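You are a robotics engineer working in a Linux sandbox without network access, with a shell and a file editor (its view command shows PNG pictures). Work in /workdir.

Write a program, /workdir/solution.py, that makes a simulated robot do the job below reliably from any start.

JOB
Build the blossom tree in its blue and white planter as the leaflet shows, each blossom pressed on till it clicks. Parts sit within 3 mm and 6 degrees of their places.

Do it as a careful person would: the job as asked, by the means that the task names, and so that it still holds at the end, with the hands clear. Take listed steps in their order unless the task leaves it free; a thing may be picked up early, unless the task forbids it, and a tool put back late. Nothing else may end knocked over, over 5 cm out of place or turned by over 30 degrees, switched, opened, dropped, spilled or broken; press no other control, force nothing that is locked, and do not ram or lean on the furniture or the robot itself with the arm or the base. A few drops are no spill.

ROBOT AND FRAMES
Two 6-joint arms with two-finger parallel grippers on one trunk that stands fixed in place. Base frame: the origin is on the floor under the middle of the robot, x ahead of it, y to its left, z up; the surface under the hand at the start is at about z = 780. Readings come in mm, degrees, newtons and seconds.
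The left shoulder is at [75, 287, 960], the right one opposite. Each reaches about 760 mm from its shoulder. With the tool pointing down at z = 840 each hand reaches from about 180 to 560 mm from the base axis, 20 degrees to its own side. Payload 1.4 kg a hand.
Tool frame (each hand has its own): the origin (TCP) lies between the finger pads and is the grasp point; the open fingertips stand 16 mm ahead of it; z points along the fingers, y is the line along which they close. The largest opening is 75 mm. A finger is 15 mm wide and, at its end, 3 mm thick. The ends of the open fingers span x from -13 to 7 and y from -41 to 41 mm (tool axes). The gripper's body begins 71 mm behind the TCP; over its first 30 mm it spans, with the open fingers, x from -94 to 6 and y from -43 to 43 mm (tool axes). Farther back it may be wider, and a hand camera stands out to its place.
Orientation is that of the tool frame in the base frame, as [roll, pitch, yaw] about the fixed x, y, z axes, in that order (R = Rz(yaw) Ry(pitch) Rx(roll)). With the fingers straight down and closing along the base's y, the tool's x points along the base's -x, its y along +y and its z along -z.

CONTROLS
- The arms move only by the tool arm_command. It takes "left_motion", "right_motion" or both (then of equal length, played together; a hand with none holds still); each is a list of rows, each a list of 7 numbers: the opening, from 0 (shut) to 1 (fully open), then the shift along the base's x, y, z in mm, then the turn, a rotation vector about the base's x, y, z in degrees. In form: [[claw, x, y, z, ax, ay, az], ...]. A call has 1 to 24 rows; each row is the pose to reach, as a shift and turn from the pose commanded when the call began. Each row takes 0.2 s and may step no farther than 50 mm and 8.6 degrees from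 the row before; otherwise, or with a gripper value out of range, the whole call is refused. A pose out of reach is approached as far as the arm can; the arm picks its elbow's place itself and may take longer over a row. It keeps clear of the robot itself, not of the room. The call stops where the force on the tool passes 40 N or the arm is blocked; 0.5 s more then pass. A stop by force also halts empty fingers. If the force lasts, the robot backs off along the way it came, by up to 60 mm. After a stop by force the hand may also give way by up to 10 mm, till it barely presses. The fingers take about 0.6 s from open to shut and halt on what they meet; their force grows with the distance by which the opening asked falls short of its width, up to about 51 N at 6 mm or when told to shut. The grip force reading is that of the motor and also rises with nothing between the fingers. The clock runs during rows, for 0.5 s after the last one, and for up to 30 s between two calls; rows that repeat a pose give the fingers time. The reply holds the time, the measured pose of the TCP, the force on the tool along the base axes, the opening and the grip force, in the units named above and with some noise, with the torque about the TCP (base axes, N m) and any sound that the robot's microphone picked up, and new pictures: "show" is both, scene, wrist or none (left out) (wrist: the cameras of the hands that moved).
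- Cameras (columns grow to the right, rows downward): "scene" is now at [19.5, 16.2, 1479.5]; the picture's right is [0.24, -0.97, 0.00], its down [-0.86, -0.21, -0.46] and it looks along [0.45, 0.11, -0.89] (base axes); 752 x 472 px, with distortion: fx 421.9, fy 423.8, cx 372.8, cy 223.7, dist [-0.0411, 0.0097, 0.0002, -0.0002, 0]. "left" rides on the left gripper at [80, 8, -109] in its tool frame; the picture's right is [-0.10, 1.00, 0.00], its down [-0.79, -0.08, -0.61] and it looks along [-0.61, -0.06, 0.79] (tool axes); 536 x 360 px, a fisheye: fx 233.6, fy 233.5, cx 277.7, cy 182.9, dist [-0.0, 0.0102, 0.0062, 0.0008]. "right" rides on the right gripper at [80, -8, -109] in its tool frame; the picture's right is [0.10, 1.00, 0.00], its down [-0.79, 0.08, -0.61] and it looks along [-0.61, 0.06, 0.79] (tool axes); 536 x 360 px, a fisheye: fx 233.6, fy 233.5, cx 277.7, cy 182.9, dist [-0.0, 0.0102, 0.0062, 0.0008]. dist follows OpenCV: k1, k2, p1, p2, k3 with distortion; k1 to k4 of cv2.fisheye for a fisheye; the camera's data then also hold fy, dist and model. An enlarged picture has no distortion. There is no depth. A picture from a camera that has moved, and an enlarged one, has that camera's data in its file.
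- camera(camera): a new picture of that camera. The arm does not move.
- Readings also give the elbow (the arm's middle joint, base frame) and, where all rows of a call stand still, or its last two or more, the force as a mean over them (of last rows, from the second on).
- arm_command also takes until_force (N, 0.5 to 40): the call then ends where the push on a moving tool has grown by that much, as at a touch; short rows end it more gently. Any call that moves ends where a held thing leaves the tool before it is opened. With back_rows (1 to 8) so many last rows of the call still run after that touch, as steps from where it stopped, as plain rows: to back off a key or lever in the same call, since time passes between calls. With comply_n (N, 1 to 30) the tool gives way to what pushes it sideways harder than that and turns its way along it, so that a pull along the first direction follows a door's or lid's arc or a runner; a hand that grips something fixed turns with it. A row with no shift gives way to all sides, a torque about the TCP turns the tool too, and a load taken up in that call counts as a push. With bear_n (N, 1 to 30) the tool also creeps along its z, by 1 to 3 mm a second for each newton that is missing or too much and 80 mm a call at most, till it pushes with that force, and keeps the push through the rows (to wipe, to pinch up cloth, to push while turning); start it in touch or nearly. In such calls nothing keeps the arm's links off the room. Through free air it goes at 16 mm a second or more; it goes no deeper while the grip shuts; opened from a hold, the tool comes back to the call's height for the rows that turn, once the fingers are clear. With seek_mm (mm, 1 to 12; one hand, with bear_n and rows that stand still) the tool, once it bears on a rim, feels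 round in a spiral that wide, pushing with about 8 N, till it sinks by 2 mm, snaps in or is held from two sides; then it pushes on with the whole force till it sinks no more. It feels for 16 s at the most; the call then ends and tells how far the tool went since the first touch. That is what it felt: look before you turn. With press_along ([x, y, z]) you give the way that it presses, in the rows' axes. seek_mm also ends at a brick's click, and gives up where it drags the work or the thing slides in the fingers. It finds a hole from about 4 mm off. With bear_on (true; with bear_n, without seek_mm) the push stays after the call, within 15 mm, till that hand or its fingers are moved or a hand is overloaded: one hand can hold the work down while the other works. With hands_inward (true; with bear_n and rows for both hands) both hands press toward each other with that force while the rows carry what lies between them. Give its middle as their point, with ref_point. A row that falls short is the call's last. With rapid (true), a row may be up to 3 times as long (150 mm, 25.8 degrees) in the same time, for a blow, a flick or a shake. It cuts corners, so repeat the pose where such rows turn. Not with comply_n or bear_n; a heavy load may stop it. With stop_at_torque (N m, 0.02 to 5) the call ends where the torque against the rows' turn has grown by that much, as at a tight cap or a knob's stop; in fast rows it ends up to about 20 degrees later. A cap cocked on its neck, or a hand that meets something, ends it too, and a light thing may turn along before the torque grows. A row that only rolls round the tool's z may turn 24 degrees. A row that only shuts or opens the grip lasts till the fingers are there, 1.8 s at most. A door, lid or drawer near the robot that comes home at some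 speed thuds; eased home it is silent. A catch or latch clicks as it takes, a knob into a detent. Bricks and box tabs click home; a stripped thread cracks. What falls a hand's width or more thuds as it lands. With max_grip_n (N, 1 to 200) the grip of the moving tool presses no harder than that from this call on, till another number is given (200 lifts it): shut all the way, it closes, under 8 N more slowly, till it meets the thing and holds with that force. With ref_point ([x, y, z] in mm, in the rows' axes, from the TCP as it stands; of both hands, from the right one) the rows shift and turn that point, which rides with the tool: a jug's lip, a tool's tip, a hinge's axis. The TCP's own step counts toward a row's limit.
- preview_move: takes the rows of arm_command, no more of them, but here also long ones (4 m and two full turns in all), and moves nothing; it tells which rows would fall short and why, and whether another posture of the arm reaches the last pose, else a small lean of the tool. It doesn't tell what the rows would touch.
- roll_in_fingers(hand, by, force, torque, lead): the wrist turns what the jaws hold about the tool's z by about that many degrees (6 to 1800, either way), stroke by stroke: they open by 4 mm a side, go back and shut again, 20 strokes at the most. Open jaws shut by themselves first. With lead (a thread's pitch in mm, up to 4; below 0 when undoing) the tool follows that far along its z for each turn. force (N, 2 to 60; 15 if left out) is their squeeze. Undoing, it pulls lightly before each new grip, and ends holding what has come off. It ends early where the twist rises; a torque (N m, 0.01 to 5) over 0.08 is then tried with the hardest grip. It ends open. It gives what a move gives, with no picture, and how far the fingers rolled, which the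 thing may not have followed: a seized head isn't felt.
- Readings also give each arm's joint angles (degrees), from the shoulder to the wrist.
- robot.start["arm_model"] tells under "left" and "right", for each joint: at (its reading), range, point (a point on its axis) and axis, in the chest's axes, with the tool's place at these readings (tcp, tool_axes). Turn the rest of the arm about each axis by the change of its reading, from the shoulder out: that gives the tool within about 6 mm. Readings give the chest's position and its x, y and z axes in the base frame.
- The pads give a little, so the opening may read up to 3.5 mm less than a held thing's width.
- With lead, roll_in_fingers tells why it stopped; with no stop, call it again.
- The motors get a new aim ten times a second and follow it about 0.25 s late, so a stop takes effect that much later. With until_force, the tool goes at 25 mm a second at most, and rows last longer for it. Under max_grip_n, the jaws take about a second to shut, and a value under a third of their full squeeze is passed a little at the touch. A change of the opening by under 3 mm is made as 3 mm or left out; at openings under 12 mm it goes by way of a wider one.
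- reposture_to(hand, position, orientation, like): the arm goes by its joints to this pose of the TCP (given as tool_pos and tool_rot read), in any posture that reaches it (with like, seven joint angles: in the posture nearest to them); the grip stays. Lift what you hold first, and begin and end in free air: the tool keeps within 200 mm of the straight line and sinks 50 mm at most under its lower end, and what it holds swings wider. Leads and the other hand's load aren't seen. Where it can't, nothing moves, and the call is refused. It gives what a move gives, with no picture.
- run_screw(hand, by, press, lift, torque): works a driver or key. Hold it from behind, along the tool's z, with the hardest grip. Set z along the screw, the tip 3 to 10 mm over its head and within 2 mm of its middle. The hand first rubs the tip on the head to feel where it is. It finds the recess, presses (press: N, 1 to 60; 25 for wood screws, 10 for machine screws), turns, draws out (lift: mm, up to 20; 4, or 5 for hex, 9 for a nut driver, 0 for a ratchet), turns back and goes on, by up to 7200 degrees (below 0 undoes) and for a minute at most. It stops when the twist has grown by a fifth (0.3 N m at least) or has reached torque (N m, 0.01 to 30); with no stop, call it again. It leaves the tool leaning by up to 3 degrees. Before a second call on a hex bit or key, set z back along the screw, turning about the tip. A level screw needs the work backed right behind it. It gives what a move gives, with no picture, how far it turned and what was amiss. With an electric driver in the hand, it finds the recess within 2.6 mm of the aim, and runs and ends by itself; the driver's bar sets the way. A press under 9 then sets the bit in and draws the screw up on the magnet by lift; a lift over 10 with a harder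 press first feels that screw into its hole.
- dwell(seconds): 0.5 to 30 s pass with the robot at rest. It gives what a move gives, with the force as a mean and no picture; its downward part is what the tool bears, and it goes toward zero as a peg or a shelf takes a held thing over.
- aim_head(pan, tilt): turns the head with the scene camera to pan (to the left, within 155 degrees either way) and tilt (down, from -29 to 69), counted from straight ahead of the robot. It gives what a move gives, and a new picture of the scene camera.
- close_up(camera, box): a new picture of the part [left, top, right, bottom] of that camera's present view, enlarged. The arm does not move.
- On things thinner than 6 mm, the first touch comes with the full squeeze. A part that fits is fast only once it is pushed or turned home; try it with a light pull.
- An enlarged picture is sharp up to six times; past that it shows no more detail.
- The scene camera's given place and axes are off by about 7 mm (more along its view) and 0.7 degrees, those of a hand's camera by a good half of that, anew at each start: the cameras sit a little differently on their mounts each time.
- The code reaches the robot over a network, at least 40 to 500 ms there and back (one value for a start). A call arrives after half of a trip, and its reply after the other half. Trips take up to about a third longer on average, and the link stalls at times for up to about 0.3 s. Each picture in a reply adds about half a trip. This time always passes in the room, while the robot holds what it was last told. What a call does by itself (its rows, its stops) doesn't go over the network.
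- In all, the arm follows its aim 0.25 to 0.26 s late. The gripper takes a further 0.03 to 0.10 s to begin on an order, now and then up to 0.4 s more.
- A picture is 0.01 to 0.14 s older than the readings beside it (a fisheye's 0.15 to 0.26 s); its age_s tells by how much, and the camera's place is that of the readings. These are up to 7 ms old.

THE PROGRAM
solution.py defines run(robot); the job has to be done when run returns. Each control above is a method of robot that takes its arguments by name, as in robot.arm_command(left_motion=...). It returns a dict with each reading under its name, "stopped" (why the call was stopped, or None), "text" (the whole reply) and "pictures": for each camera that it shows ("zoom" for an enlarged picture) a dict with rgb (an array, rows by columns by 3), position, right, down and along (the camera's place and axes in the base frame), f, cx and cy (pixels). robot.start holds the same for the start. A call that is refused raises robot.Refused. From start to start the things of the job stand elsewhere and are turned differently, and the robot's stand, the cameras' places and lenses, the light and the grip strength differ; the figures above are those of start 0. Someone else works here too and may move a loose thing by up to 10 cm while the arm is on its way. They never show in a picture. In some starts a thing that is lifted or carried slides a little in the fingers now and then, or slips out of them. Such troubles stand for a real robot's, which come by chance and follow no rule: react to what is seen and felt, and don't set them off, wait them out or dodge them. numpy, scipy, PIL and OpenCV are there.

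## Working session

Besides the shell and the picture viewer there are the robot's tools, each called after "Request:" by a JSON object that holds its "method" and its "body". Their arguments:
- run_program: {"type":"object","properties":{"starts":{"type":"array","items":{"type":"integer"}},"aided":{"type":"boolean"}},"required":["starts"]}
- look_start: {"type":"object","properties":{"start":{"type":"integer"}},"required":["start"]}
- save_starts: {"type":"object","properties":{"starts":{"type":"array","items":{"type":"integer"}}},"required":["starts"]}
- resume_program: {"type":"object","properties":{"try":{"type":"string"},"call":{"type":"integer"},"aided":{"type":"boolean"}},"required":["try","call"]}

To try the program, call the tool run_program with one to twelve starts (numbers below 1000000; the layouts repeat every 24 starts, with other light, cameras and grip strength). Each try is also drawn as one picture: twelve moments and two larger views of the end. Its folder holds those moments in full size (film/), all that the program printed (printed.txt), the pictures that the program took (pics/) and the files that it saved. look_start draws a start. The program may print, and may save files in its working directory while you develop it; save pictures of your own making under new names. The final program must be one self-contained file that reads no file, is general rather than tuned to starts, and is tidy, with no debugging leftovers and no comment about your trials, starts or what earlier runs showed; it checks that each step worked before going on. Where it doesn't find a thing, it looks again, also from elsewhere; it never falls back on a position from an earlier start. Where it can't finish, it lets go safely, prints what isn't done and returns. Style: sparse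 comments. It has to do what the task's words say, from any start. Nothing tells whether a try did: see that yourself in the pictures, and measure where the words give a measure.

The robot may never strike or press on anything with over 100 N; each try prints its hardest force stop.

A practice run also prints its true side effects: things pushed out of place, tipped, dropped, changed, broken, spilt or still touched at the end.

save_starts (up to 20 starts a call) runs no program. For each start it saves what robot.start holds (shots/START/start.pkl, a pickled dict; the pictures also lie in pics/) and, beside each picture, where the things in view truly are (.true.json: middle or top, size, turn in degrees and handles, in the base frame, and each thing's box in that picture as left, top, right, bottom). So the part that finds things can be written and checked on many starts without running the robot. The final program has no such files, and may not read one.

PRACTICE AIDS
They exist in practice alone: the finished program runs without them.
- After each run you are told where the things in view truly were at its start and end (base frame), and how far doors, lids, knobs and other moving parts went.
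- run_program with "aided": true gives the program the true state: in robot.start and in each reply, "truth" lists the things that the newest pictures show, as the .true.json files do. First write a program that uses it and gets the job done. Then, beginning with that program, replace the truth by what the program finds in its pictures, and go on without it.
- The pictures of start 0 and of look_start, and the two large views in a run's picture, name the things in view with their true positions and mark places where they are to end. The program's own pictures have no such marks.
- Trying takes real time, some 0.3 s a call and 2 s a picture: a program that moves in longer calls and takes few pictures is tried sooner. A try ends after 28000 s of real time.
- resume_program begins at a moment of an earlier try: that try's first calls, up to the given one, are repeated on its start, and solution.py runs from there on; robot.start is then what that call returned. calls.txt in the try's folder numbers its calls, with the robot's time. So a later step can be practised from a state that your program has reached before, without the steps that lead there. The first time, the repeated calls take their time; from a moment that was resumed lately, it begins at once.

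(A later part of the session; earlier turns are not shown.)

```bash
cd /workdir/dev; cat src/i_job.py | sed -n 400,770p
```

```text
        self.part, part.rest = part, goal.local
        if part.shape is BLOSSOM:
            part.rest = frame(about(UP, yaw_of(part.local)), goal.local[:3, 3])


STOP_COST = 2.0
TRIES = 20


class Job(Worker):
    def __init__(self, robot):
        super().__init__(robot)
        self.planter, self.rack = Body(shape=PLANTER, name='planter'), Body(shape=RACK, name='rack')
        plate, trunk, envelope, long, short = (Body(shape=shape, name=name) for shape, name in (
            (PLATE, 'moss plate'), (TRUNK, 'trunk'), (ENVELOPE, 'envelope'), (LONG, 'long branch'), (SHORT, 'short branch')))
        self.racked = [trunk, envelope, long, short]
        self.blossoms = [Body(shape=BLOSSOM, name='blossom') for _ in range(6)]
        foot, sockets = HOLE + (SOIL + MOSS + 1.3) * UP, [at + UP for at in SOCKETS]
        self.steps = [
            Step(plate.name, [plate], self.planter, (SOIL + 0.4) * UP),
            Step(trunk.name, [trunk], self.planter, foot, spare=[foot]),
            Step(envelope.name, [envelope], self.planter, SLOT + (SOIL + MOSS - DEPTH[ENVELOPE]) * UP, (0, 180)),
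            Step(long.name, [long], trunk, sockets[0], spare=sockets),
            Step(short.name, [short], trunk, sockets[1], spare=sockets[1:])]
        pins = [(long, LONG_PINS[1]), (short, SHORT_PINS[1]), (long, LONG_PINS[0]), (short, SHORT_PINS[0]),
                (trunk, TRUNK_PINS[0]), (trunk, TRUNK_PINS[1])]
        self.steps += [Step(f'blossom on the {base.name}', self.blossoms, base, at + 0.3 * UP, range(0, 360, 72))
                       for base, at in pins]
        self.stand = Body(shape=STAND, name='leaflet')
        self.miss(self.stand, self.planter, plate, *self.racked, *self.blossoms)

    def wake(self):
        """Parks the hands and checks their cameras against their fingers."""
        for hand in self.rig.hands:
            self.rig.swing(hand, hand.q - (0, 14, 0, 0, 0, 0), PARK)
            self.rig.anchor(hand)
            self.rig.calibrate(hand)

    def rack_seat(self, part):
        return Seat(self.rack, shift(*ON_RACK[part.shape], RACK_TOP))

    def place_rack(self, trunk, camera):
        """The rack, and what else should stand in it, from the trunk that does."""
        pose = frame(about(UP, yaw_of(trunk.pose)), (*trunk.pose[:2, 3], TABLE + RACK_TOP))
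        self.finder.settle(self.rack, pose @ inv(self.rack_seat(trunk).local))
        for part in self.racked:
            self.finder.seat(part, self.rack_seat(part))
        self.rig.things += [thing for thing in [self.rack] + self.racked if thing not in self.rig.things]
        self.found(self.rig.look([camera], apply(self.rack.pose, (10, 0, 60)), 140, self.racked))

    def found(self, support):
        self.lost = [thing for thing in self.lost if support.get(thing, 0) < GOOD]

    def seats_near(self, thing):
        """The seats in which a lost thing may well be."""
        things = self.rig.things
        seats = [seat for step in self.steps if thing in step.parts and not self.occupant(step, thing)
                 for seat in step.goals[:1] + step.stops]
        if thing.shape is BLOSSOM:
            seats += [Seat(seat.parent, local) for seat in seats for local in cocked(seat.local)]
        seats += [self.rack_seat(thing)] if thing in self.racked else []
        return [seat for seat in seats if thing in things and seat.parent in things and norm((seat.pose - thing.pose)[:2, 3]) < 50]

    def sight(self, camera, whole, things):
        """Looks for lost things in a camera's view: in the seats near them, then lying anywhere."""
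        finder = self.finder
        for thing in list(things):
            if thing in self.lost and (finder.recognise(thing, self.seats_near(thing), camera) or finder.locate(thing, camera, whole)):
                self.lost.remove(thing)
                if thing.shape in (PLANTER, PLATE, BLOSSOM):
                    self.planner.note_table(thing)
                say('FOUND', thing.name, compare(self.rig, [thing]))
                if thing.shape is TRUNK and self.rack not in self.rig.things and not thing.parent and tilt_of(thing.pose) < 15:
                    self.place_rack(thing, camera)

    def review(self, root):
        """With the hands clear, looks where the planter or the rack is and what is still on it."""
        for hand in self.rig.hands:
            self.park(hand)
        support = self.finder.track(root, self.rig.head)
        self.found(support)
        self.miss(*(thing for thing in support if support[thing] < POOR))
        step = self.steps[2]
        if root is self.planter and root not in self.lost and step.holds(envelope := step.parts[0], 1.8):
            self.found({envelope: self.finder.plumb(envelope, step.nearest(envelope))})
        say('REVIEW', root.name, [t.name for t in self.lost], *[f'\n   {s.part.name} {gap(s.part.local, s.goals[0].local)}' for s in self.steps if s.part])

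    def search(self):
        """Finds lost things again: in a hand, moved with their base, or wherever the head can see."""
        rig = self.rig
        for hand in rig.hands:
            near = [thing for thing in self.lost if thing in self.blossoms and thing.parent is None
                    and norm(thing.middle - hand.pose[:3, 3]) < 130]
            if near and not hand.held:
                self.sight(hand.camera, rig.glance(hand.camera), near)
            self.park(hand)
        for hand in rig.hands:
            if (part := hand.held) in self.lost:
                try:
                    self.watch(hand, hand.pose[:3, 3], 1.5 * part.shape.radius + 30, part)
                    self.lost.remove(part)
                except Trouble:
                    self.set_down(hand)
                    self.park(hand)
        for root in (self.planter, self.rack):
            if root in rig.things and any(thing.rides_on(root) for thing in self.lost):
                self.review(root)
        for lookout in LOOKOUTS:
            if self.lost:
                self.sight(rig.head, rig.aim_head(*lookout), self.lost)
        if rig.gaze != LOOKOUTS[0]:
            rig.aim_head(*LOOKOUTS[0])

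    def scout(self, thing):
        """Looks with the hands' cameras for what the head does not find."""
        places = [t.middle[:2] for t in (thing, self.planter, self.rack) if t in self.rig.things] + [(420, -200), (420, 200)]
        for place in places:
            for hand, q in itertools.islice(self.planner.vantages(place), 2):
                with contextlib.suppress(Trouble):
                    self.park(self.rig.other(hand))
                    self.travel(hand, q)
                    self.sight(hand.camera, self.rig.glance(hand.camera), self.lost)
                if thing not in self.lost:
                    return
        raise Trouble(f'the {thing.name} is nowhere to be seen')

    def occupant(self, step, but=None):
        return next((part for part in step.parts if part not in (but, *self.lost) and step.holds(part, 2.5)), None)

    def done(self, step):
        return step.part in self.fast or step.part not in (None, *self.lost) and step.is_met_by(step.part, 1.7)

    def available(self, step):
        return [part for part in step.parts if part not in self.lost + self.fast]

    def free_places(self):
        """Where things have been taken from the table, and the bare strip from there to the rack."""
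        if not self.clearings or self.rack not in self.rig.things:
            return self.clearings
        first, last = self.clearings[0], apply(self.rack.pose, (0, -90, 0))[:2]
        return self.clearings[:5] + [(x, y) for x in np.arange(self.planner.edge + 45, self.planter.middle[0] + 30, 55)
                                     for y in np.arange(max(first[1], self.planter.middle[1] - 30), last[1], 55)]

    def table_stops(self, part, places):
        rests = [(rest, 0.5) for rest in ways_to_lie(part.shape)[:1 if part.shape is BLOSSOM else 2] if part.shape is not PLATE]
        if part.shape in (PLATE, BLOSSOM):
            rests.append((np.eye(4), 0))
        if part.parent is None and tilt_of(part.pose) > 20:
            rests.append((frame(part.pose[:3, :3], -bottom(part.shape, frame(part.pose[:3, :3])) * UP), 0.5))
        if part.shape is BLOSSOM and tilt_of(part.pose) > 120:
            rests += [(frame(about(Y, -tilt), (0, 0, 17 + fall)), tilt / 30 + fall / 4) for tilt in (80, 95) for fall in (0, 10, 25)]
        return [Seat(None, frame(about(UP, yaw), (*place, TABLE)) @ moved(rest, -apply(rest, part.shape.middle) * (1, 1, 0)), STOP_COST + cost)
                for place in places for rest, cost in rests for yaw in range(0, 360, 30)]

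    def candidates(self, step):
        """The parts to go on with: one that is in a hand or on the step's base, else all that are at hand."""
        loose = self.available(step)
        return [part for part in loose if isinstance(part.parent, Tool) or part.parent is step.base] or loose

    def choose(self, step):
        """The part to take for the step and the plan for it, or None."""
        best, slant = None, self.slant(step)
        for by_stops in (False, True):
            for part in self.candidates(step) if best is None or best[1].cost > 4.5 else ():
                places = self.free_places() + [part.middle[:2]] * (part.parent is None)
                stops = step.stops + self.table_stops(part, places) if by_stops else ()
                plan = self.planner.choose(part, step.goals, stops, slant)
                if plan and (best is None or plan.cost < best[1].cost):
                    best = part, plan
        return best

    def dislodge(self, part):
        """Gets a part that no plan suits to a free place, in any grip. Tells whether there was one."""
        hand = next((hand for hand in self.rig.hands if hand.held is part), None)
        if not hand and part.parent is None and (plan := self.planner.pick(part, grips_of(part.shape) + rough_grips(part), 0)):
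            hand = plan.hand
            say('DISLODGE', part.name, part.middle, hand.side, round(plan.cost, 1), plan.grip.width, (part.pose @ plan.grip.pose)[:3, 2])
            self.grip(part, plan)
            self.rig.slide(hand, backed(hand.pose, RETREAT), pace=5)
        if hand:
            self.set_down(hand)
        return bool(hand)

    def hemmed_in(self):
        """The loose blossoms that will be hard to take once the tree stands."""
        things, ghosts = self.rig.things, {self.planter: self.planter}
        loose = [blossom for blossom in self.blossoms if blossom in things and blossom.parent is None]
        for step in self.steps:
            ghosts[step if len(step.parts) > 1 else step.parts[0]] = Body(step.goals[0].local, ghosts[step.base], step.parts[0].shape)
        self.rig.things = things + list(ghosts.values())
        ease = [self.planner.ease(blossom) for blossom in loose]
        self.rig.things = things
        return [blossom for blossom, cost in zip(loose, ease) if cost > 0.9 and self.planner.ease(blossom) < cost - 0.4]

    def set_down(self, hand):
        """Lets go of what the hand holds, however it lies in the fingers, low over a free place or else where it is."""
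        rig, part = self.rig, hand.held
        others = self.planner.obstacles(part)
        hanging = max(16, apply(part.local, part.shape.points)[:, 2].max())
        for place, yaw in itertools.product(self.free_places(), (0, 45, -45, 90, -90)):
            pose = frame(about(UP, yaw) @ about(Y, 180), (*place, TABLE + hanging + 4))
            if (np.isfinite(strain(hand, pose) + self.planner.crowding(hand, pose, LIFT, hand.width + GAPE, others))
                    and self.planner.has_room(part, Seat(None, pose @ part.local), others)):
                with contextlib.suppress(Trouble):
                    self.park(rig.other(hand))
                    self.travel(hand, hand.posture(moved(pose, LIFT * UP)))
                    break
        for _ in range(8):
            if (room := self.planner.room_around(hand, hand.q)) > 7:
                rig.slide(hand, moved(hand.pose, (4 - room) * UP), pace=4)
        self.let_go(hand)
        rig.slide(hand, backed(hand.pose, RETREAT))

    def put_aside(self, part):
        others = self.planner.obstacles(part)
        places = [seat for seat in self.table_stops(part, self.free_places()) if self.planner.has_room(part, seat, others)]
        plan = places and self.planner.choose(part, places)
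        say('ASIDE', part.middle, plan and (plan.hand.side, round(plan.cost, 1)))
        if not plan:
            self.dislodge(part)
            return
        if plan.hand.held is not part:
            self.take(part, plan)
        self.lay(plan.hand, plan.seat)

    def pinch_plan(self, step):
        if step.base.shape in (LONG, SHORT) and step.tries % 8 < 6:
            return self.planner.pinch(step.base, step.goals[0].local[:3, 3])
        return None

    def slant(self, step):
        """The sideways share of a push on a branch's pin, toward the trunk, so that the tree does not lean away."""
        if step.base.shape not in (LONG, SHORT) or self.pinch_plan(step):
            return np.zeros(3)
        return 0.35 * unit((step.base.parent.pose - step.goals[0].pose)[:3, 3] * (1, 1, 0))

    def press_home(self, hand, step):
        self.press(hand, (6, 10, 15, 21, 28) if step.base.shape is TRUNK else (3, 5, 7, 9, 12, 15, 19), self.slant(step))

    def carry(self, step, part, plan):
        """Takes the part to the step's seat, or to a stop on the way where it can be gripped anew."""
        rig, hand, seat = self.rig, plan.hand, plan.seat
        say('PLAN', part.name, hand.side, round(plan.cost, 1), round(plan.grip.width, 1), plan.grip.pose[:3, 3], plan.grip.pose[:3, 2], 'goal' if seat in step.goals else 'STOP')
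        if hand.held is not part:
            self.take(part, plan)
        if seat.parent is None:
            self.lay(hand, seat)
            return
        rig.snapped = False
        try:
            self.insert(hand, seat)
            if self.pinch_plan(step):
                self.press(hand, [2.5])
            elif part.shape is BLOSSOM:
                self.press_home(hand, step)
        except Trouble:
            if not (rig.snapped and part.shape is BLOSSOM):
                raise
        self.release(hand, seat)

    def bring(self, step):
        """Moves a part for the step, if need be through the space behind the work where other things may stand."""
        part = self.occupant(step)
        for leeway in (0, 60) if part and leans(part) and step.tries % 8 else ():
            self.planner.leeway = leeway
            if plan := self.planner.pick(part, clasps(), 0, step.nearest(part)):
                self.straighten(part, plan)
                return
        for leeway in (0, 60):
            self.planner.leeway = leeway
            if best := self.choose(step):
                self.carry(step, *best)
                return
            if any(map(self.dislodge, self.candidates(step))):
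                return
        self.miss(*(parts := self.candidates(step)))
        if step.tries % 2:
            self.scout(parts[0])
        raise Trouble(f'there is no way to grip the {step.parts[0].name}')

    def click(self, step, blossom):
        """Presses home a blossom that sits loose on its pin."""
        seat = Seat(step.base, blossom.local)
        if plan := self.pinch_plan(step):
            self.pinch(blossom, plan)
        elif plan := self.planner.choose(blossom, [seat], slant=self.slant(step)):
            self.grip(blossom, plan)
            with contextlib.suppress(Trouble):
                self.press_home(plan.hand, step)
            self.release(plan.hand, seat)
        if blossom not in self.fast:
            raise Trouble(f'the {step.name} does not click')

    def advance(self, step):
        """Brings the step one move nearer to its end."""
        step.part, self.planner.leeway = None, 0
        begun = any(part.parent is step.base for part in self.available(step))
        held = [hand.held for hand in self.rig.hands if hand.held and (begun or hand.held not in step.parts)]
        part = self.occupant(step)
        if part and part.shape is not BLOSSOM and (part.shape is ENVELOPE or not step.holds(part)):
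            self.jolt(part, 2)
            self.review(self.planter)
        if part and part.shape is not BLOSSOM and part not in self.lost and step.is_met_by(part):
            step.close(part)
            if part.shape is TRUNK:
                self.fast.append(self.steps[0].part)
        elif held:
            self.put_aside(held[0])
        elif step.base in self.lost or not (part or self.available(step)):
            self.scout(next((thing for thing in self.lost if thing in (step.base, *step.parts)), step.parts[0]))
        elif part and part.shape is BLOSSOM:
            self.note_click(part)
            if part not in self.fast:
                self.click(step, part)
            step.close(part)
            self.belief.assume(part, step.base, part.rest, [0.3, 0.3, 0.3, 1, 1, 5])
        else:
            self.bring(step)

    def attempt(self, action, *arguments):
        """Finds what was lost, then acts; after a trouble the hands get clear and will shun that pose."""
        mark(self)
        self.aimed = None
        try:
            if self.lost:
                self.search()
            action(*arguments)
        except (Trouble, ValueError) as trouble:
            say('TROUBLE', trouble, '' if isinstance(trouble, Trouble) else __import__('traceback').format_exc())
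            self.planner.failures += [self.aimed] if self.aimed else []
            for hand in self.rig.hands:
                with contextlib.suppress(Trouble):
                    self.withdraw(hand)

    def undone(self):
        return [step for step in self.steps if not self.done(step)]

    def build(self):
        """Does the first undone step over and over, and reviews the tree whenever it seems complete."""
        while self.undone():
            step = self.undone()[0]
            if step.tries == TRIES:
                return
            if step is self.steps[1] and not step.tries:
                for blossom in self.hemmed_in():
                    self.attempt(self.put_aside, blossom)
            step.tries += 1
            self.attempt(self.advance, step)
            if not self.undone():
                self.attempt(self.review, self.planter)

    def finish(self):
        """Puts down whatever is still held and parks the hands."""
        for hand in self.rig.hands:
            with contextlib.suppress(Trouble):
                if hand.held:
                    self.set_down(hand)
                self.park(hand)


def run(robot):
    job = Job(robot)
    with contextlib.suppress(Trouble):
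        job.wake()
    job.build()
    job.finish()
    undone = [step.name for step in job.undone()]
    print('Not done: ' + ', '.join(undone) if undone else 'The blossom tree is built.')
```

```bash
cd /workdir/dev; cat src/g_plan.py
```

```text
# ---------------------------------------------------------------- choosing grips and ways

HOVER = 65.0
RETREAT = 36.0
LIFT = 18.0
GAPE = 16.0
CLUTTER = TABLE + 80
EYE = vec(80, 0, -109)
STUB = [(0, 0, 2, 7.5), (0, 0, 16, 7)]
LIMBS = {TRUNK: [STEM, TRUNK_TWIG, *TRUNK_ARMS, [(0, 0, -26, 7), (0, 0, -6, 7)]],
         LONG: [LONG_LIMB, LONG_TWIG, STUB], SHORT: [SHORT_LIMB, SHORT_TWIG, STUB],
         ENVELOPE: [[(0, 0, 36, 14), (0, 0, 56, 14)], [(-9, 0, 28, 28), (9, 0, 28, 28)]]}


class Grip:
    """A tool pose in a part's frame, the part's width there, a cost and the opening with which the jaws come and go."""

    def __init__(self, pose, width, cost, gape=GAPE):
        self.pose, self.width, self.cost, self.opening = pose, width, cost, width + gape


def gripper_points(opening):
    return np.vstack([FINGERS[0].skin + Y * opening / 2, FINGERS[1].skin - Y * opening / 2, PALM.skin])


def grips_across(point, axis, width, spins, tilts, cost=0.0, depth=6.0, gape=GAPE):
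    """Grips whose jaws close square to the axis; at tilt 0 the fingers point against it."""
    axis = unit(vec(*axis))
    grips = []
    for closing in about(axis, spins) @ square_to(axis):
        for pointing in about(closing, tilts) @ -axis:
            pose = frame(np.stack([np.cross(closing, pointing), closing, pointing], 1), point)
            grips.append(Grip(pose @ shift(2, 0, -depth), width, cost, gape))
    return grips


def grips_on_limb(nodes, index, part, spins, tilts, cost=0.0):
    a, b = np.array(nodes[index]), np.array(nodes[index + 1])
    node = a + part * (b - a)
    return grips_across(node[:3], (b - a)[:3], 2 * node[3], spins, tilts, cost)


def grips_when_lying(shape):
    """Grips with level jaws on each limb, for each way in which the part may lie on the table."""
    grips = []
    for rest, nodes in itertools.product(ways_to_lie(shape), LIMBS.get(shape, [])):
        for a, b in zip(np.array(nodes), np.array(nodes)[1:]):
            node, along = (a + b) / 2, rest[:3, :3] @ unit((b - a)[:3])
            point = apply(rest, node[:3])
            flat = frame(about(UP, angle_about(UP, square_to(UP), np.cross(along, UP))), point)
            for tilt in np.arange(-60, 61, 7.5) if abs(along[2]) < 0.75 else ():
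                depth = np.clip(17.5 - (point[2] - 2.5) / np.cos(np.radians(tilt)), 6, 15.5)
                for grip in grips_across((0, 0, 0), UP, 2 * node[3], [0, 180], [tilt], 1 + depth / 10, depth):
                    grip.pose = inv(rest) @ flat @ grip.pose
                    grips.append(grip)
    return grips


def in_sight(shape, grip):
    """The area of the gripped part that the hand's camera sees past the fingers."""
    points = apply(inv(grip.pose), shape.skin[::1 + len(shape.skin) // 250])
    fingers = [Body(shift(0, side * grip.width / 2, 0), shape=finger) for side, finger in zip((1, -1), FINGERS)]
    rays = unit(points[unhidden(EYE, points, fingers)] - EYE)
    return len(np.unique(np.floor(rays * 25) @ (1, 100, 10000)))


def comes_clear(shape, grip):
    """Whether the open gripper gets to the grip without touching the part."""
    way_in = np.array([backed(grip.pose, distance) for distance in (0, 10, 20, 35)])
    return (PALM.distance(apply(inv(grip.pose), shape.skin), 5) > 1
            and shape.distance(apply(way_in, gripper_points(grip.opening)).reshape(-1, 3), 5) > 3)


@functools.cache
def grips_of(shape):
    """The grips on a part in which the jaws touch nothing else of it."""
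    round_about, steep, square = np.arange(0, 360, 15), np.arange(-70, 71, 10), np.r_[-140:-39:10, 40:141:10]
    if shape is PLATE:
        grips = grips_across(STONE + 24 * UP, UP, 28, round_about, steep)
    elif shape is TRUNK:
        grips = [grip for index, part, cost in ((1, 0.6, 0), (2, 0.5, 0), (2, 0.75, 0), (3, 0.6, 0.1), (4, 0.45, 0.3))
                 for grip in grips_on_limb(STEM, index, part, round_about, np.arange(-90, 91, 10), cost)]
        grips += [grip for at in SOCKETS for grip in grips_across(at - 7 * UP, UP, 15.2, [0, 90, 180, 270], steep, 1.0)]
    elif shape is ENVELOPE:
        fine = np.arange(-70, 71, 5)
        grips = (grips_across((0, 0, 48), UP, 5, [90, 270], steep, depth=9)
                 + grips_across((0, 0, 49), UP, 28, [0, 180], fine, 0.1, depth=9)
                 + grips_across((0, 0, 49), UP, 28, [0, 180], fine, 0.6, depth=11, gape=8))
        grips += [grip for x in (-8, 8) for grip in grips_across((x, 0, 50), UP, 5, [90, 270], fine, 0.5, depth=10, gape=8)]
    elif shape is BLOSSOM:
        spins, tilts = np.arange(0, 360, 36), np.arange(-97.5, 98, 7.5)
        grips = (grips_across((0, 0, 15.5), UP, 31, spins, tilts, depth=9)
                 + grips_across((0, 0, 15.5), UP, 32, spins + 18, tilts[1::2], 0.4, depth=9)
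                 + grips_across((0, 0, 3.5), -UP, 12.2, spins, np.arange(-45, 46, 7.5), 0.5, depth=11.5))
    else:
        places = ([(LONG_LIMB, 0, 0.4, 1.5), (LONG_LIMB, 1, 0.5, 2.2), (LONG_LIMB, 1, 0.9, 1.0)] if shape is LONG else
                  [(SHORT_LIMB, 0, 0.7, 1.5), (SHORT_LIMB, 1, 0.2, 2.2), (SHORT_TWIG, 1, 0.2, 0.8)])
        knob = (LONG_PINS if shape is LONG else SHORT_PINS)[1] - 1.5 * UP
        grips = (grips_across((0, 0, 9), UP, 14.5, round_about, steep, depth=10)
                 + grips_across(knob, UP, 10.4, round_about, steep, 0.4, depth=9))
        grips += [grip for nodes, index, part, cost in places for grip in grips_on_limb(nodes, index, part, round_about, square, cost)]
    grips = [grip for grip in grips + grips_when_lying(shape)
             if shape.distance(apply(grip.pose, gripper_points(grip.width + 6)), 5) > 1 and comes_clear(shape, grip)]
    areas = np.array([in_sight(shape, grip) for grip in grips])
    for grip, share in zip(grips, areas / np.percentile(areas, 90)):
        grip.cost += 1.5 * ramp(share, 0.55, 0.2)
    return grips


def rough_grips(part):
    """Grips from any side on a part on the table, in which it may turn."""
    spins = np.arange(0, 360, 15)
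    if part.shape is BLOSSOM:
        grips = grips_across(part.middle, UP, 33, spins, np.arange(-60, 61, 10), depth=8)
        return [Grip(inv(part.pose) @ backed(grip.pose @ frame(about(X, lean)), abs(lean) / 3), 33, 2 + abs(lean) / 10, gape)
                for grip in grips for lean, gape in ((0, GAPE), (0, 9), (-17, 9), (17, 9))]
    grips = []
    for nodes in LIMBS.get(part.shape, []):
        for a, b in zip(np.array(nodes), np.array(nodes)[1:]):
            along = part.pose[:3, :3] @ unit((b - a)[:3])
            grips += [grip for node in np.linspace(a, b, 4)[1:]
                      for grip in grips_across(apply(part.pose, node[:3]), UP, 2 * node[3], spins, np.arange(-60, 61, 15), 2, 11)
                      if abs(grip.pose[:3, 1] @ along) < 0.5 and over_table(grip.pose, grip.opening)]
    grips = [Grip(inv(part.pose) @ grip.pose, grip.width, grip.cost) for grip in grips]
    return [grip for grip in grips if comes_clear(part.shape, grip)]


def pinches(branch, pin):
    """Grips, in the branch's frame, with one jaw on a blossom and the other under the twig that bears it."""
    grips = []
    for R in (spin(np.arange(0, 360, 15))[:, None, None, :3, :3] @ about(X, [-12, 0, 12])[:, None]
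              @ about(X, 90) @ about(UP, [0, 180])).reshape(-1, 3, 3):
        lean = np.degrees(np.arcsin(abs(R[2, 2])))
        for under in (10, 12, 14, 17, 20):
            pose, width = frame(R, pin + (22 - under) / 2 * UP) @ shift(2, 0, -10), 22 + under
            if branch.distance(apply(pose, gripper_points(width + 2)), 1) > 0:
                grips.append(Grip(pose, width, (under - 10) / 10 + lean / 30))
                break
    return grips


def clasps():
    """Grips around the top of the upright envelope that leave it a little play."""
    grips = []
    for x, roll in itertools.product((-9, 0, 9), (0, -15, 15)):
        for grip in grips_across((x, 0, 50), UP, 5, [90, 270], np.arange(-90, 91, 5), depth=10):
            pose = grip.pose @ frame(about(X, roll))
            points = apply(inv(pose), ENVELOPE.skin)
            across = points[(points[:, 2] < 16) & (abs(points[:, 0] + 5) < 13), 1]
            width = np.ptp(across) + 2.5
            grips.append(Grip(pose @ shift(0, (across.min() + across.max()) / 2, 0), width, width / 3, 22))
    return grips


def strain(hand, poses, lean=0):
    """How awkward it is to hold the tool at these poses; inf where it cannot be done within the lean."""
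    q = hand.exact_posture(poses)
    eased = q - np.clip(hand.overbent(q), -lean, lean)[..., None] * PITCH
    room = hand.arm.room(q)
    sight = np.degrees(np.arcsin(rotate(poses[..., :3, :3], unit(hand.camera.nominal[:3, 3]))[..., 2]))
    cost = (ramp(room, 20, 5) + 3 * ramp(room, 5, -10) + 1.5 * ramp(q[..., 2], 48, 21) + ramp(sight, 30, 0)
            + ramp(sight, 32, 100) + ((q[..., 4] - 90) / 70) ** 2 + (q[..., 5] / 200) ** 2)
    return np.where(hand.arm.room(eased) > np.where(lean, 2.5, 5), cost, np.inf)


def over_table(poses, openings):
    """Whether the gripper's corners clear the table at these poses."""
    rises = poses[..., 2, :]
    corners = [(x, openings / 2 + y, z, 0) for x, y, z in ((-1.9, 0, 16), (3.4, 0, 16), (-6, 1, 13), (7, 1, 13), (-18, 3, 0))]
    return np.all([rises[..., 3] + rises[..., 0] * x - np.abs(rises[..., 1]) * y + rises[..., 2] * z > TABLE + margin
                   for x, y, z, margin in corners + [(-94, 46, -61, 18), (98, 21, -101, 18)]], 0)


def off_robot(points):
    """The least distance from the points to the deck that carries the arms, and to the shoulders on it."""
    x, y, z = points.reshape(-1, 3).T
    deck = np.hypot(np.maximum(x - 155, 0), np.maximum(z - 885, 0))
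    shoulder = norm(np.c_[x - 75, np.abs(y) - 287, np.maximum(z - 1000, 0)]) - 60
    return min(deck.min(), shoulder.min())


def backed(pose, distance):
    return pose @ shift(0, 0, -distance)


class Seat(Body):
    """A pose on a base part, or on the table, where a part may be put, and how much less good it is than the best."""

    def __init__(self, base, local, cost=0.0):
        super().__init__(local, base)
        self.cost = cost


class Plan:
    def __init__(self, hand, grip, seat, cost):
        self.hand, self.grip, self.seat, self.cost = hand, grip, seat, cost


def cheapest_chain(cost, extra, goals, legs):
    """The least total and the (place, hold) pairs of a chain of shared holds from place 0 to one of the last places."""
    final = np.arange(len(cost)) >= len(cost) - goals
    togo, layers = np.where(final, extra, np.inf), []
    for _ in range(legs):
        layers.append(cost + togo[:, None])
        togo = extra + np.where(final, 0, (cost + layers[-1].min(0)).min(1))
        total, togo[0] = togo[0], np.inf
    place, chain = 0, []
    while np.isfinite(total) and not final[place]:
        onward = layers.pop()
        hold = (cost[place] + onward.min(0)).argmin()
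        chain += [(place, hold), (onward[:, hold].argmin(), hold)]
        place = chain[-1][0]
    return total, chain


def sidestep(hand, q, length, freedom, chance):
    """A posture about length mm from this one: upward, and with more freedom backward and sideways too."""
    if chance.random() > 0.6 * freedom:
        return q + length / 5 * (vec(0, -1, 0.2, 0.4, 0, 0) + chance.normal(0, 0.4 * freedom, 6))
    pose = hand.reached(q)
    way = chance.random(3) @ (UP, -pose[:3, 2], -X) + chance.normal(0, 0.3, 3)
    return hand.posture(moved(pose, length * unit(way)))


def shortened(way, clear):
    """The way, without its start and the postures that can be skipped."""
    if len(way) < 2:
        return []
    skip = next((i for i in range(len(way) - 1, 1, -1) if clear(way[0], way[i])), 1)
    return [way[skip]] + shortened(way[skip:], clear)


class Planner:
    def __init__(self, rig):
        self.rig, self.failures, self.leeway, self.edge = rig, [], 0, 500.0

    def note_table(self, thing):
        """The table reaches at least as near to the robot as a thing that rests on it."""
        points = apply(thing.pose, thing.shape.points)
        self.edge = points[points[:, 2] < TABLE + BOARD_TOP + 3, 0].min(initial=self.edge)

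    def obstacles(self, *without):
        """The known things but for those on the given ones, whatever may stand behind them, and the board under a tipped blossom."""
        things = self.rig.things
        far = max((apply(t.pose, t.shape.points)[:, 0].max() for t in things if t.parent is None and t.shape is not STAND), default=600)
        unseen = [Body(shift(*t.middle[:2], TABLE), shape=BOARD_PATCH) for t in things if t.shape is BLOSSOM and t.parent is None
                  and tilt_of(t.pose) > 20 and abs(bottom(BLOSSOM, t.pose) - TABLE - BOARD_TOP) < BOARD_TOP / 2]
        unseen.append(Body(shift(far + 8 + self.leeway, 0, TABLE), shape=BACKDROP))
        return [t for t in things if not any(map(t.rides_on, without))] + unseen

    def dislike(self, hand, poses):
        """A cost for tool poses near those at which this hand has failed before."""
        offs = [(poses - pose)[..., :3, :] / (0.7, 0.7, 0.7, 15) for failed, pose in self.failures if failed is hand]
        return sum(1.2 * np.exp(-np.square(off).sum((-1, -2))) for off in offs)

    def swept(self, hand, q, opening, load=()):
        """Points of the gripper and of its load at each posture."""
        points = [apply(inv(hand.pose) @ thing.pose, thing.shape.skin) for thing in load]
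        return apply(hand.reached(q), np.vstack(points + [gripper_points(opening)]))

    def clearance(self, hand, q, points, obstacles, far):
        links, far = hand.arm.links(q), min(far, off_robot(points) - 12)
        limbs = [apply(links[:, i + 1], body.shape.skin).reshape(-1, 3) for i, body in enumerate(hand.limbs)]
        points = np.vstack([points.reshape(-1, 3)] + limbs)
        for body in obstacles:
            far += body.shape.margin
            near = points[norm(points - body.middle) < body.shape.radius + max(far, 0)]
            far = body.shape.distance(apply(inv(body.pose), near), far) - body.shape.margin
        return far

    def crowding(self, hand, pose, lift, opening, obstacles):
        """How tight it is for the gripper to come to the pose and to rise from it; inf where it would touch."""
        q = hand.posture(np.array([pose, backed(pose, 15), backed(pose, RETREAT), moved(pose, lift * UP)]))
        points = self.swept(hand, q, opening)
        fingers, palm = points[..., :-len(PALM.skin), 2].min(), points[..., -len(PALM.skin):, 2].min()
        if fingers < TABLE or palm < TABLE + 18:
            return np.inf
        free = self.clearance(hand, q, points, obstacles, 14)
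        if free < 0:
            return np.inf
        return (1.5 * ramp(free, 14, 2) ** 2 + 4 * ramp(free, 2, 0) + 0.4 * ramp(palm, CLUTTER, TABLE + 18)
                + ramp(fingers, TABLE + 3, TABLE))

    def awkwardness(self, hand, grips, seats, lift, slant=np.zeros(3)):
        """For each seat and grip, what it costs the arm to work there; jaws should close along a slanted push."""
        at = np.array([seat.pose for seat in seats])[:, None] @ np.array([grip.pose for grip in grips])
        cost = np.full(at.shape[:2], np.inf)
        place, hold = np.nonzero(over_table(at, np.array([grip.opening for grip in grips])))
        at, loose = at[place, hold], np.array([seat.parent is None for seat in seats])[place]
        if len(at):
            dislike = self.dislike(hand, at)
            cost[place, hold] = (0.5 * strain(hand, at, 5 * loose) + 0.4 * strain(hand, moved(at, lift * UP), 15 * loose)
                                 + 0.1 * strain(hand, backed(at, RETREAT), 18) + np.where(loose & (dislike > 2), np.inf, dislike)
                                 + 4 * ~loose * norm(np.cross(at[:, :3, 1], slant)))
        return cost + [grip.cost / 2 for grip in grips]

    def choose(self, part, goals, stops=(), slant=np.zeros(3)):
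        """The first leg of the best way to bring the part to one of the goals, if need be by way of stops, or None."""
        rig, lift = self.rig, DEPTH[part.shape] + LIFT
        others = self.obstacles(part)
        riders = [thing for thing in rig.things if thing.rides_on(part) and thing is not part]
        stops = [seat for seat in stops if self.has_room(part, seat, others)]
        seats = [Seat(None, part.pose), *stops, *goals]
        places, holds, cost = np.array([seat.pose for seat in seats]), [], []
        for hand in rig.hands:
            grips = grips_of(part.shape) + [Grip(inv(part.local), hand.width, 0, hand.gape)] * (hand.held is part)
            holds += [(hand, grip) for grip in grips]
            cost.append(self.awkwardness(hand, grips, seats, lift, slant))
            if isinstance(part.parent, Tool):
                cost[-1][0] = np.inf
                cost[-1][0, -1] = 0 if hand.held is part else np.inf
        cost, extra = np.hstack(cost), np.array([seat.cost for seat in seats])
        shared = np.isfinite(cost).sum(0) > 1
        cost, holds = cost[:, shared], list(itertools.compress(holds, shared))
        checked = cost == 0
        for _ in range(4000 if holds else 0):
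            total, chain = cheapest_chain(cost, extra, len(goals), 4 if stops else 1)
            if not chain:
                break
            for place, hold in chain:
                if not checked[place, hold]:
                    hand, grip = holds[hold]
                    near = others + riders if place == 0 else others
                    cost[place, hold] += self.crowding(hand, places[place] @ grip.pose, lift, grip.opening, near)
                    checked[place, hold] = True
                    break
            else:
                return Plan(*holds[chain[0][1]], seats[chain[1][0]], total)
        return None

    def cheapest(self, options, seat, lift, obstacles):
        """The best of the options (cost, hand, grip in the seat's frame) that leave the gripper room, or None."""
        plan = None
        for cost, hand, grip in sorted(options, key=lambda option: option[0]):
            best = plan.cost if plan else np.inf
            if cost < best:
                cost += self.crowding(hand, seat.pose @ grip.pose, lift, grip.opening, obstacles)
            if cost < best:
                plan = Plan(hand, grip, seat, cost)
        return plan

    def pick(self, part, grips, lift, seat=None):
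        """The best of the grips on a part where it lies, or as it would stand in a seat, whatever is to follow; or None."""
        seat = seat or Seat(None, part.pose)
        options = [(cost, hand, grip) for hand in self.rig.hands
                   for cost, grip in zip(self.awkwardness(hand, grips, [seat], lift)[0], grips)]
        return self.cheapest(options, seat, lift, self.obstacles(part))

    def ease(self, part):
        plan = self.pick(part, grips_of(part.shape), DEPTH[part.shape] + LIFT)
        return plan.cost if plan else np.inf

    def has_room(self, part, seat, others):
        points = apply(seat.pose, part.shape.skin)
        if seat.parent:
            points = points[points[:, 2] > seat.pose[2, 3] + DEPTH[part.shape] + 4]
        elif min(points[:, 0].min() + 5, points[:, 0].mean() - 35) < self.edge:
            return False
        need = 4 if seat.parent else 15
        return all(other.shape.distance(apply(inv(other.pose), points), need) >= need for other in others)

    def pinch(self, branch, pin):
        """The best way to squeeze a blossom onto this pin of a branch, or None."""
        options = []
        for grip, hand in itertools.product(pinches(branch.shape, pin), self.rig.hands):
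            pose = branch.pose @ grip.pose
            cost = strain(hand, pose) + 0.1 * strain(hand, backed(pose, RETREAT), 18) + self.dislike(hand, pose)
            options.append((grip.cost + cost, hand, grip))
        return self.cheapest(options, Seat(branch, np.eye(4)), 0, self.obstacles())

    def insight(self, eye, hand, seat):
        """How much a camera at eye adds to the hand's own, for setting what it holds into the seat."""
        part, base, place = hand.held, seat.parent, seat.pose[:3, 3]
        scene = hand.bodies + [thing for thing in self.rig.things if thing not in (part, base) and thing.shape is not PLATE]
        rim = apply(base.pose, base.shape.skin)
        rim = rim[(norm(rim - place) < 1.5 * part.shape.radius) & (rim[:, 2] > place[2] - 25)]
        seen = [share_seen(eye, points[::1 + len(points) // 50], scene) for points in (apply(part.pose, part.shape.skin), rim)]
        return min(seen) * norm(np.cross(unit(eye - place), unit(hand.camera.pose[:3, 3] - place)))

    def viewpoints(self, hand, seat):
        """Postures, the best first, in which the other hand sees more than the head of this hand's work at the seat."""
        spotter, place = self.rig.other(hand), seat.pose[:3, 3] + 15 * UP
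        R = (about(UP, np.arange(0, 360, 20))[:, None, None] @ about(Y, np.arange(100, 171, 14))[:, None]
             @ about(UP, np.arange(0, 360, 45))).reshape(-1, 3, 3)
        poses = np.vstack([frame(R, place - R @ (20, 0, distance)) for distance in (150, 220)])
        poses = poses[spotter.arm.room(spotter.exact_posture(poses)) > 8]
        eyes = (poses @ spotter.camera.local)[:, :3, 3]
        poses, eyes = poses[eyes[:, 2] > place[2] + 45], eyes[eyes[:, 2] > place[2] + 45]
        gain = np.array([self.insight(eye, hand, seat) for eye in eyes]) - norm(eyes - place) / 1500
        least = self.insight(self.rig.head.pose[:3, 3], hand, seat)
        obstacles = self.obstacles() + hand.bodies
        for need, i in itertools.product((50, 38, 30), np.argsort(-gain)[:(gain > least).sum()]):
            q = spotter.posture(poses[i:i + 1])
            points = self.swept(spotter, q, spotter.width)
            if points[..., 2].min() > CLUTTER and self.clearance(spotter, q, points, obstacles, need) >= need:
                yield q[0]

    def vantages(self, place):
        """Hands and postures whose cameras look down on the place from different sides."""
        for yaw in (90, -90, 45, -45, 135, -135, 0):
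            pose = frame(about(UP, yaw) @ about(Y, 180), (*place, TABLE)) @ shift(110, 0, -210)
            hand = min(self.rig.hands, key=lambda hand: strain(hand, pose))
            if strain(hand, pose) < np.inf and self.crowding(hand, pose, 0, hand.width, self.obstacles()) < 0.1:
                yield hand, hand.posture(pose)

    def room_around(self, hand, q):
        """The gap between the hand in this posture, with its load, and the table or the nearest thing."""
        load = [thing for thing in self.rig.things if thing.rides_on(hand.tool)]
        points = self.swept(hand, q[None], max(hand.width, hand.opening), load)
        return self.clearance(hand, q[None], points, self.obstacles(hand.tool), min(50, points[..., 2].min() - TABLE))

    def route(self, hand, goal):
        """Postures that lead to the goal, clear of the known things and above the unknown ones."""
        if not np.isfinite(goal).all():
            raise Trouble(f'the {hand.side} arm cannot reach that far')
        load = [thing for thing in self.rig.things if thing.rides_on(hand.tool)]
        obstacles = self.obstacles(hand.tool) + self.rig.other(hand).bodies
        opening = max(hand.width, hand.opening)
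        ends = np.array([hand.q, goal])
        places = hand.reached(ends)[:, :3, 3]
        tight = np.array([self.clearance(hand, q[None], self.swept(hand, q[None], opening, load), obstacles, 25) for q in ends])
        tight = np.minimum(0.6 * tight, tight - 1)

        def clear(a, b):
            q = np.linspace(a, b, int(np.abs(b - a).max() / 2.5) + 3)[1:]
            away = norm(hand.reached(q)[:, None, :3, 3] - places)
            need = np.minimum((tight + (0.1 if attempt < 300 else 0.04) * away).min(1), 20)
            points = self.swept(hand, q, opening, load)
            too_low = points[..., 2].min(1) < np.minimum(CLUTTER, TABLE + away.min(1) * 0.8)
            if too_low.any() or hand.arm.outreach(q).min() < min(110, 0.9 * hand.arm.outreach(ends).min()):
                return False
            return all(self.clearance(hand, q[i:i + 3], points[i:i + 3], obstacles, 20) >= need[i:i + 3].min()
                       for i in sorted(range(0, len(q), 3), key=lambda i: i % 9))

        attempt, chance, trees = 0, np.random.default_rng(len(self.failures)), [[[q]] for q in ends]
        if clear(*ends):
            return [goal]
        for attempt in range(700):
            grown, other = trees[attempt % 2], trees[1 - attempt % 2]
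            way = grown[chance.integers(len(grown))]
            q = sidestep(hand, way[-1], 15 * min(1 + attempt / 3, 11) ** chance.random() ** 0.7, min(attempt / 40, 1), chance)
            if hand.arm.room(q) > 0 and hand.reached(q)[0, 3] < places[:, 0].max() + 30 and clear(way[-1], q):
                grown.append(way + [q])
                for rest in sorted(other, key=lambda rest: np.abs(rest[-1] - q).max())[:2] + other[-1:]:
                    if clear(q, rest[-1]):
                        return shortened((grown[-1] + rest[::-1])[::-1 if attempt % 2 else 1], clear)
        raise Trouble(f'there is no free way for the {hand.side} arm')
```

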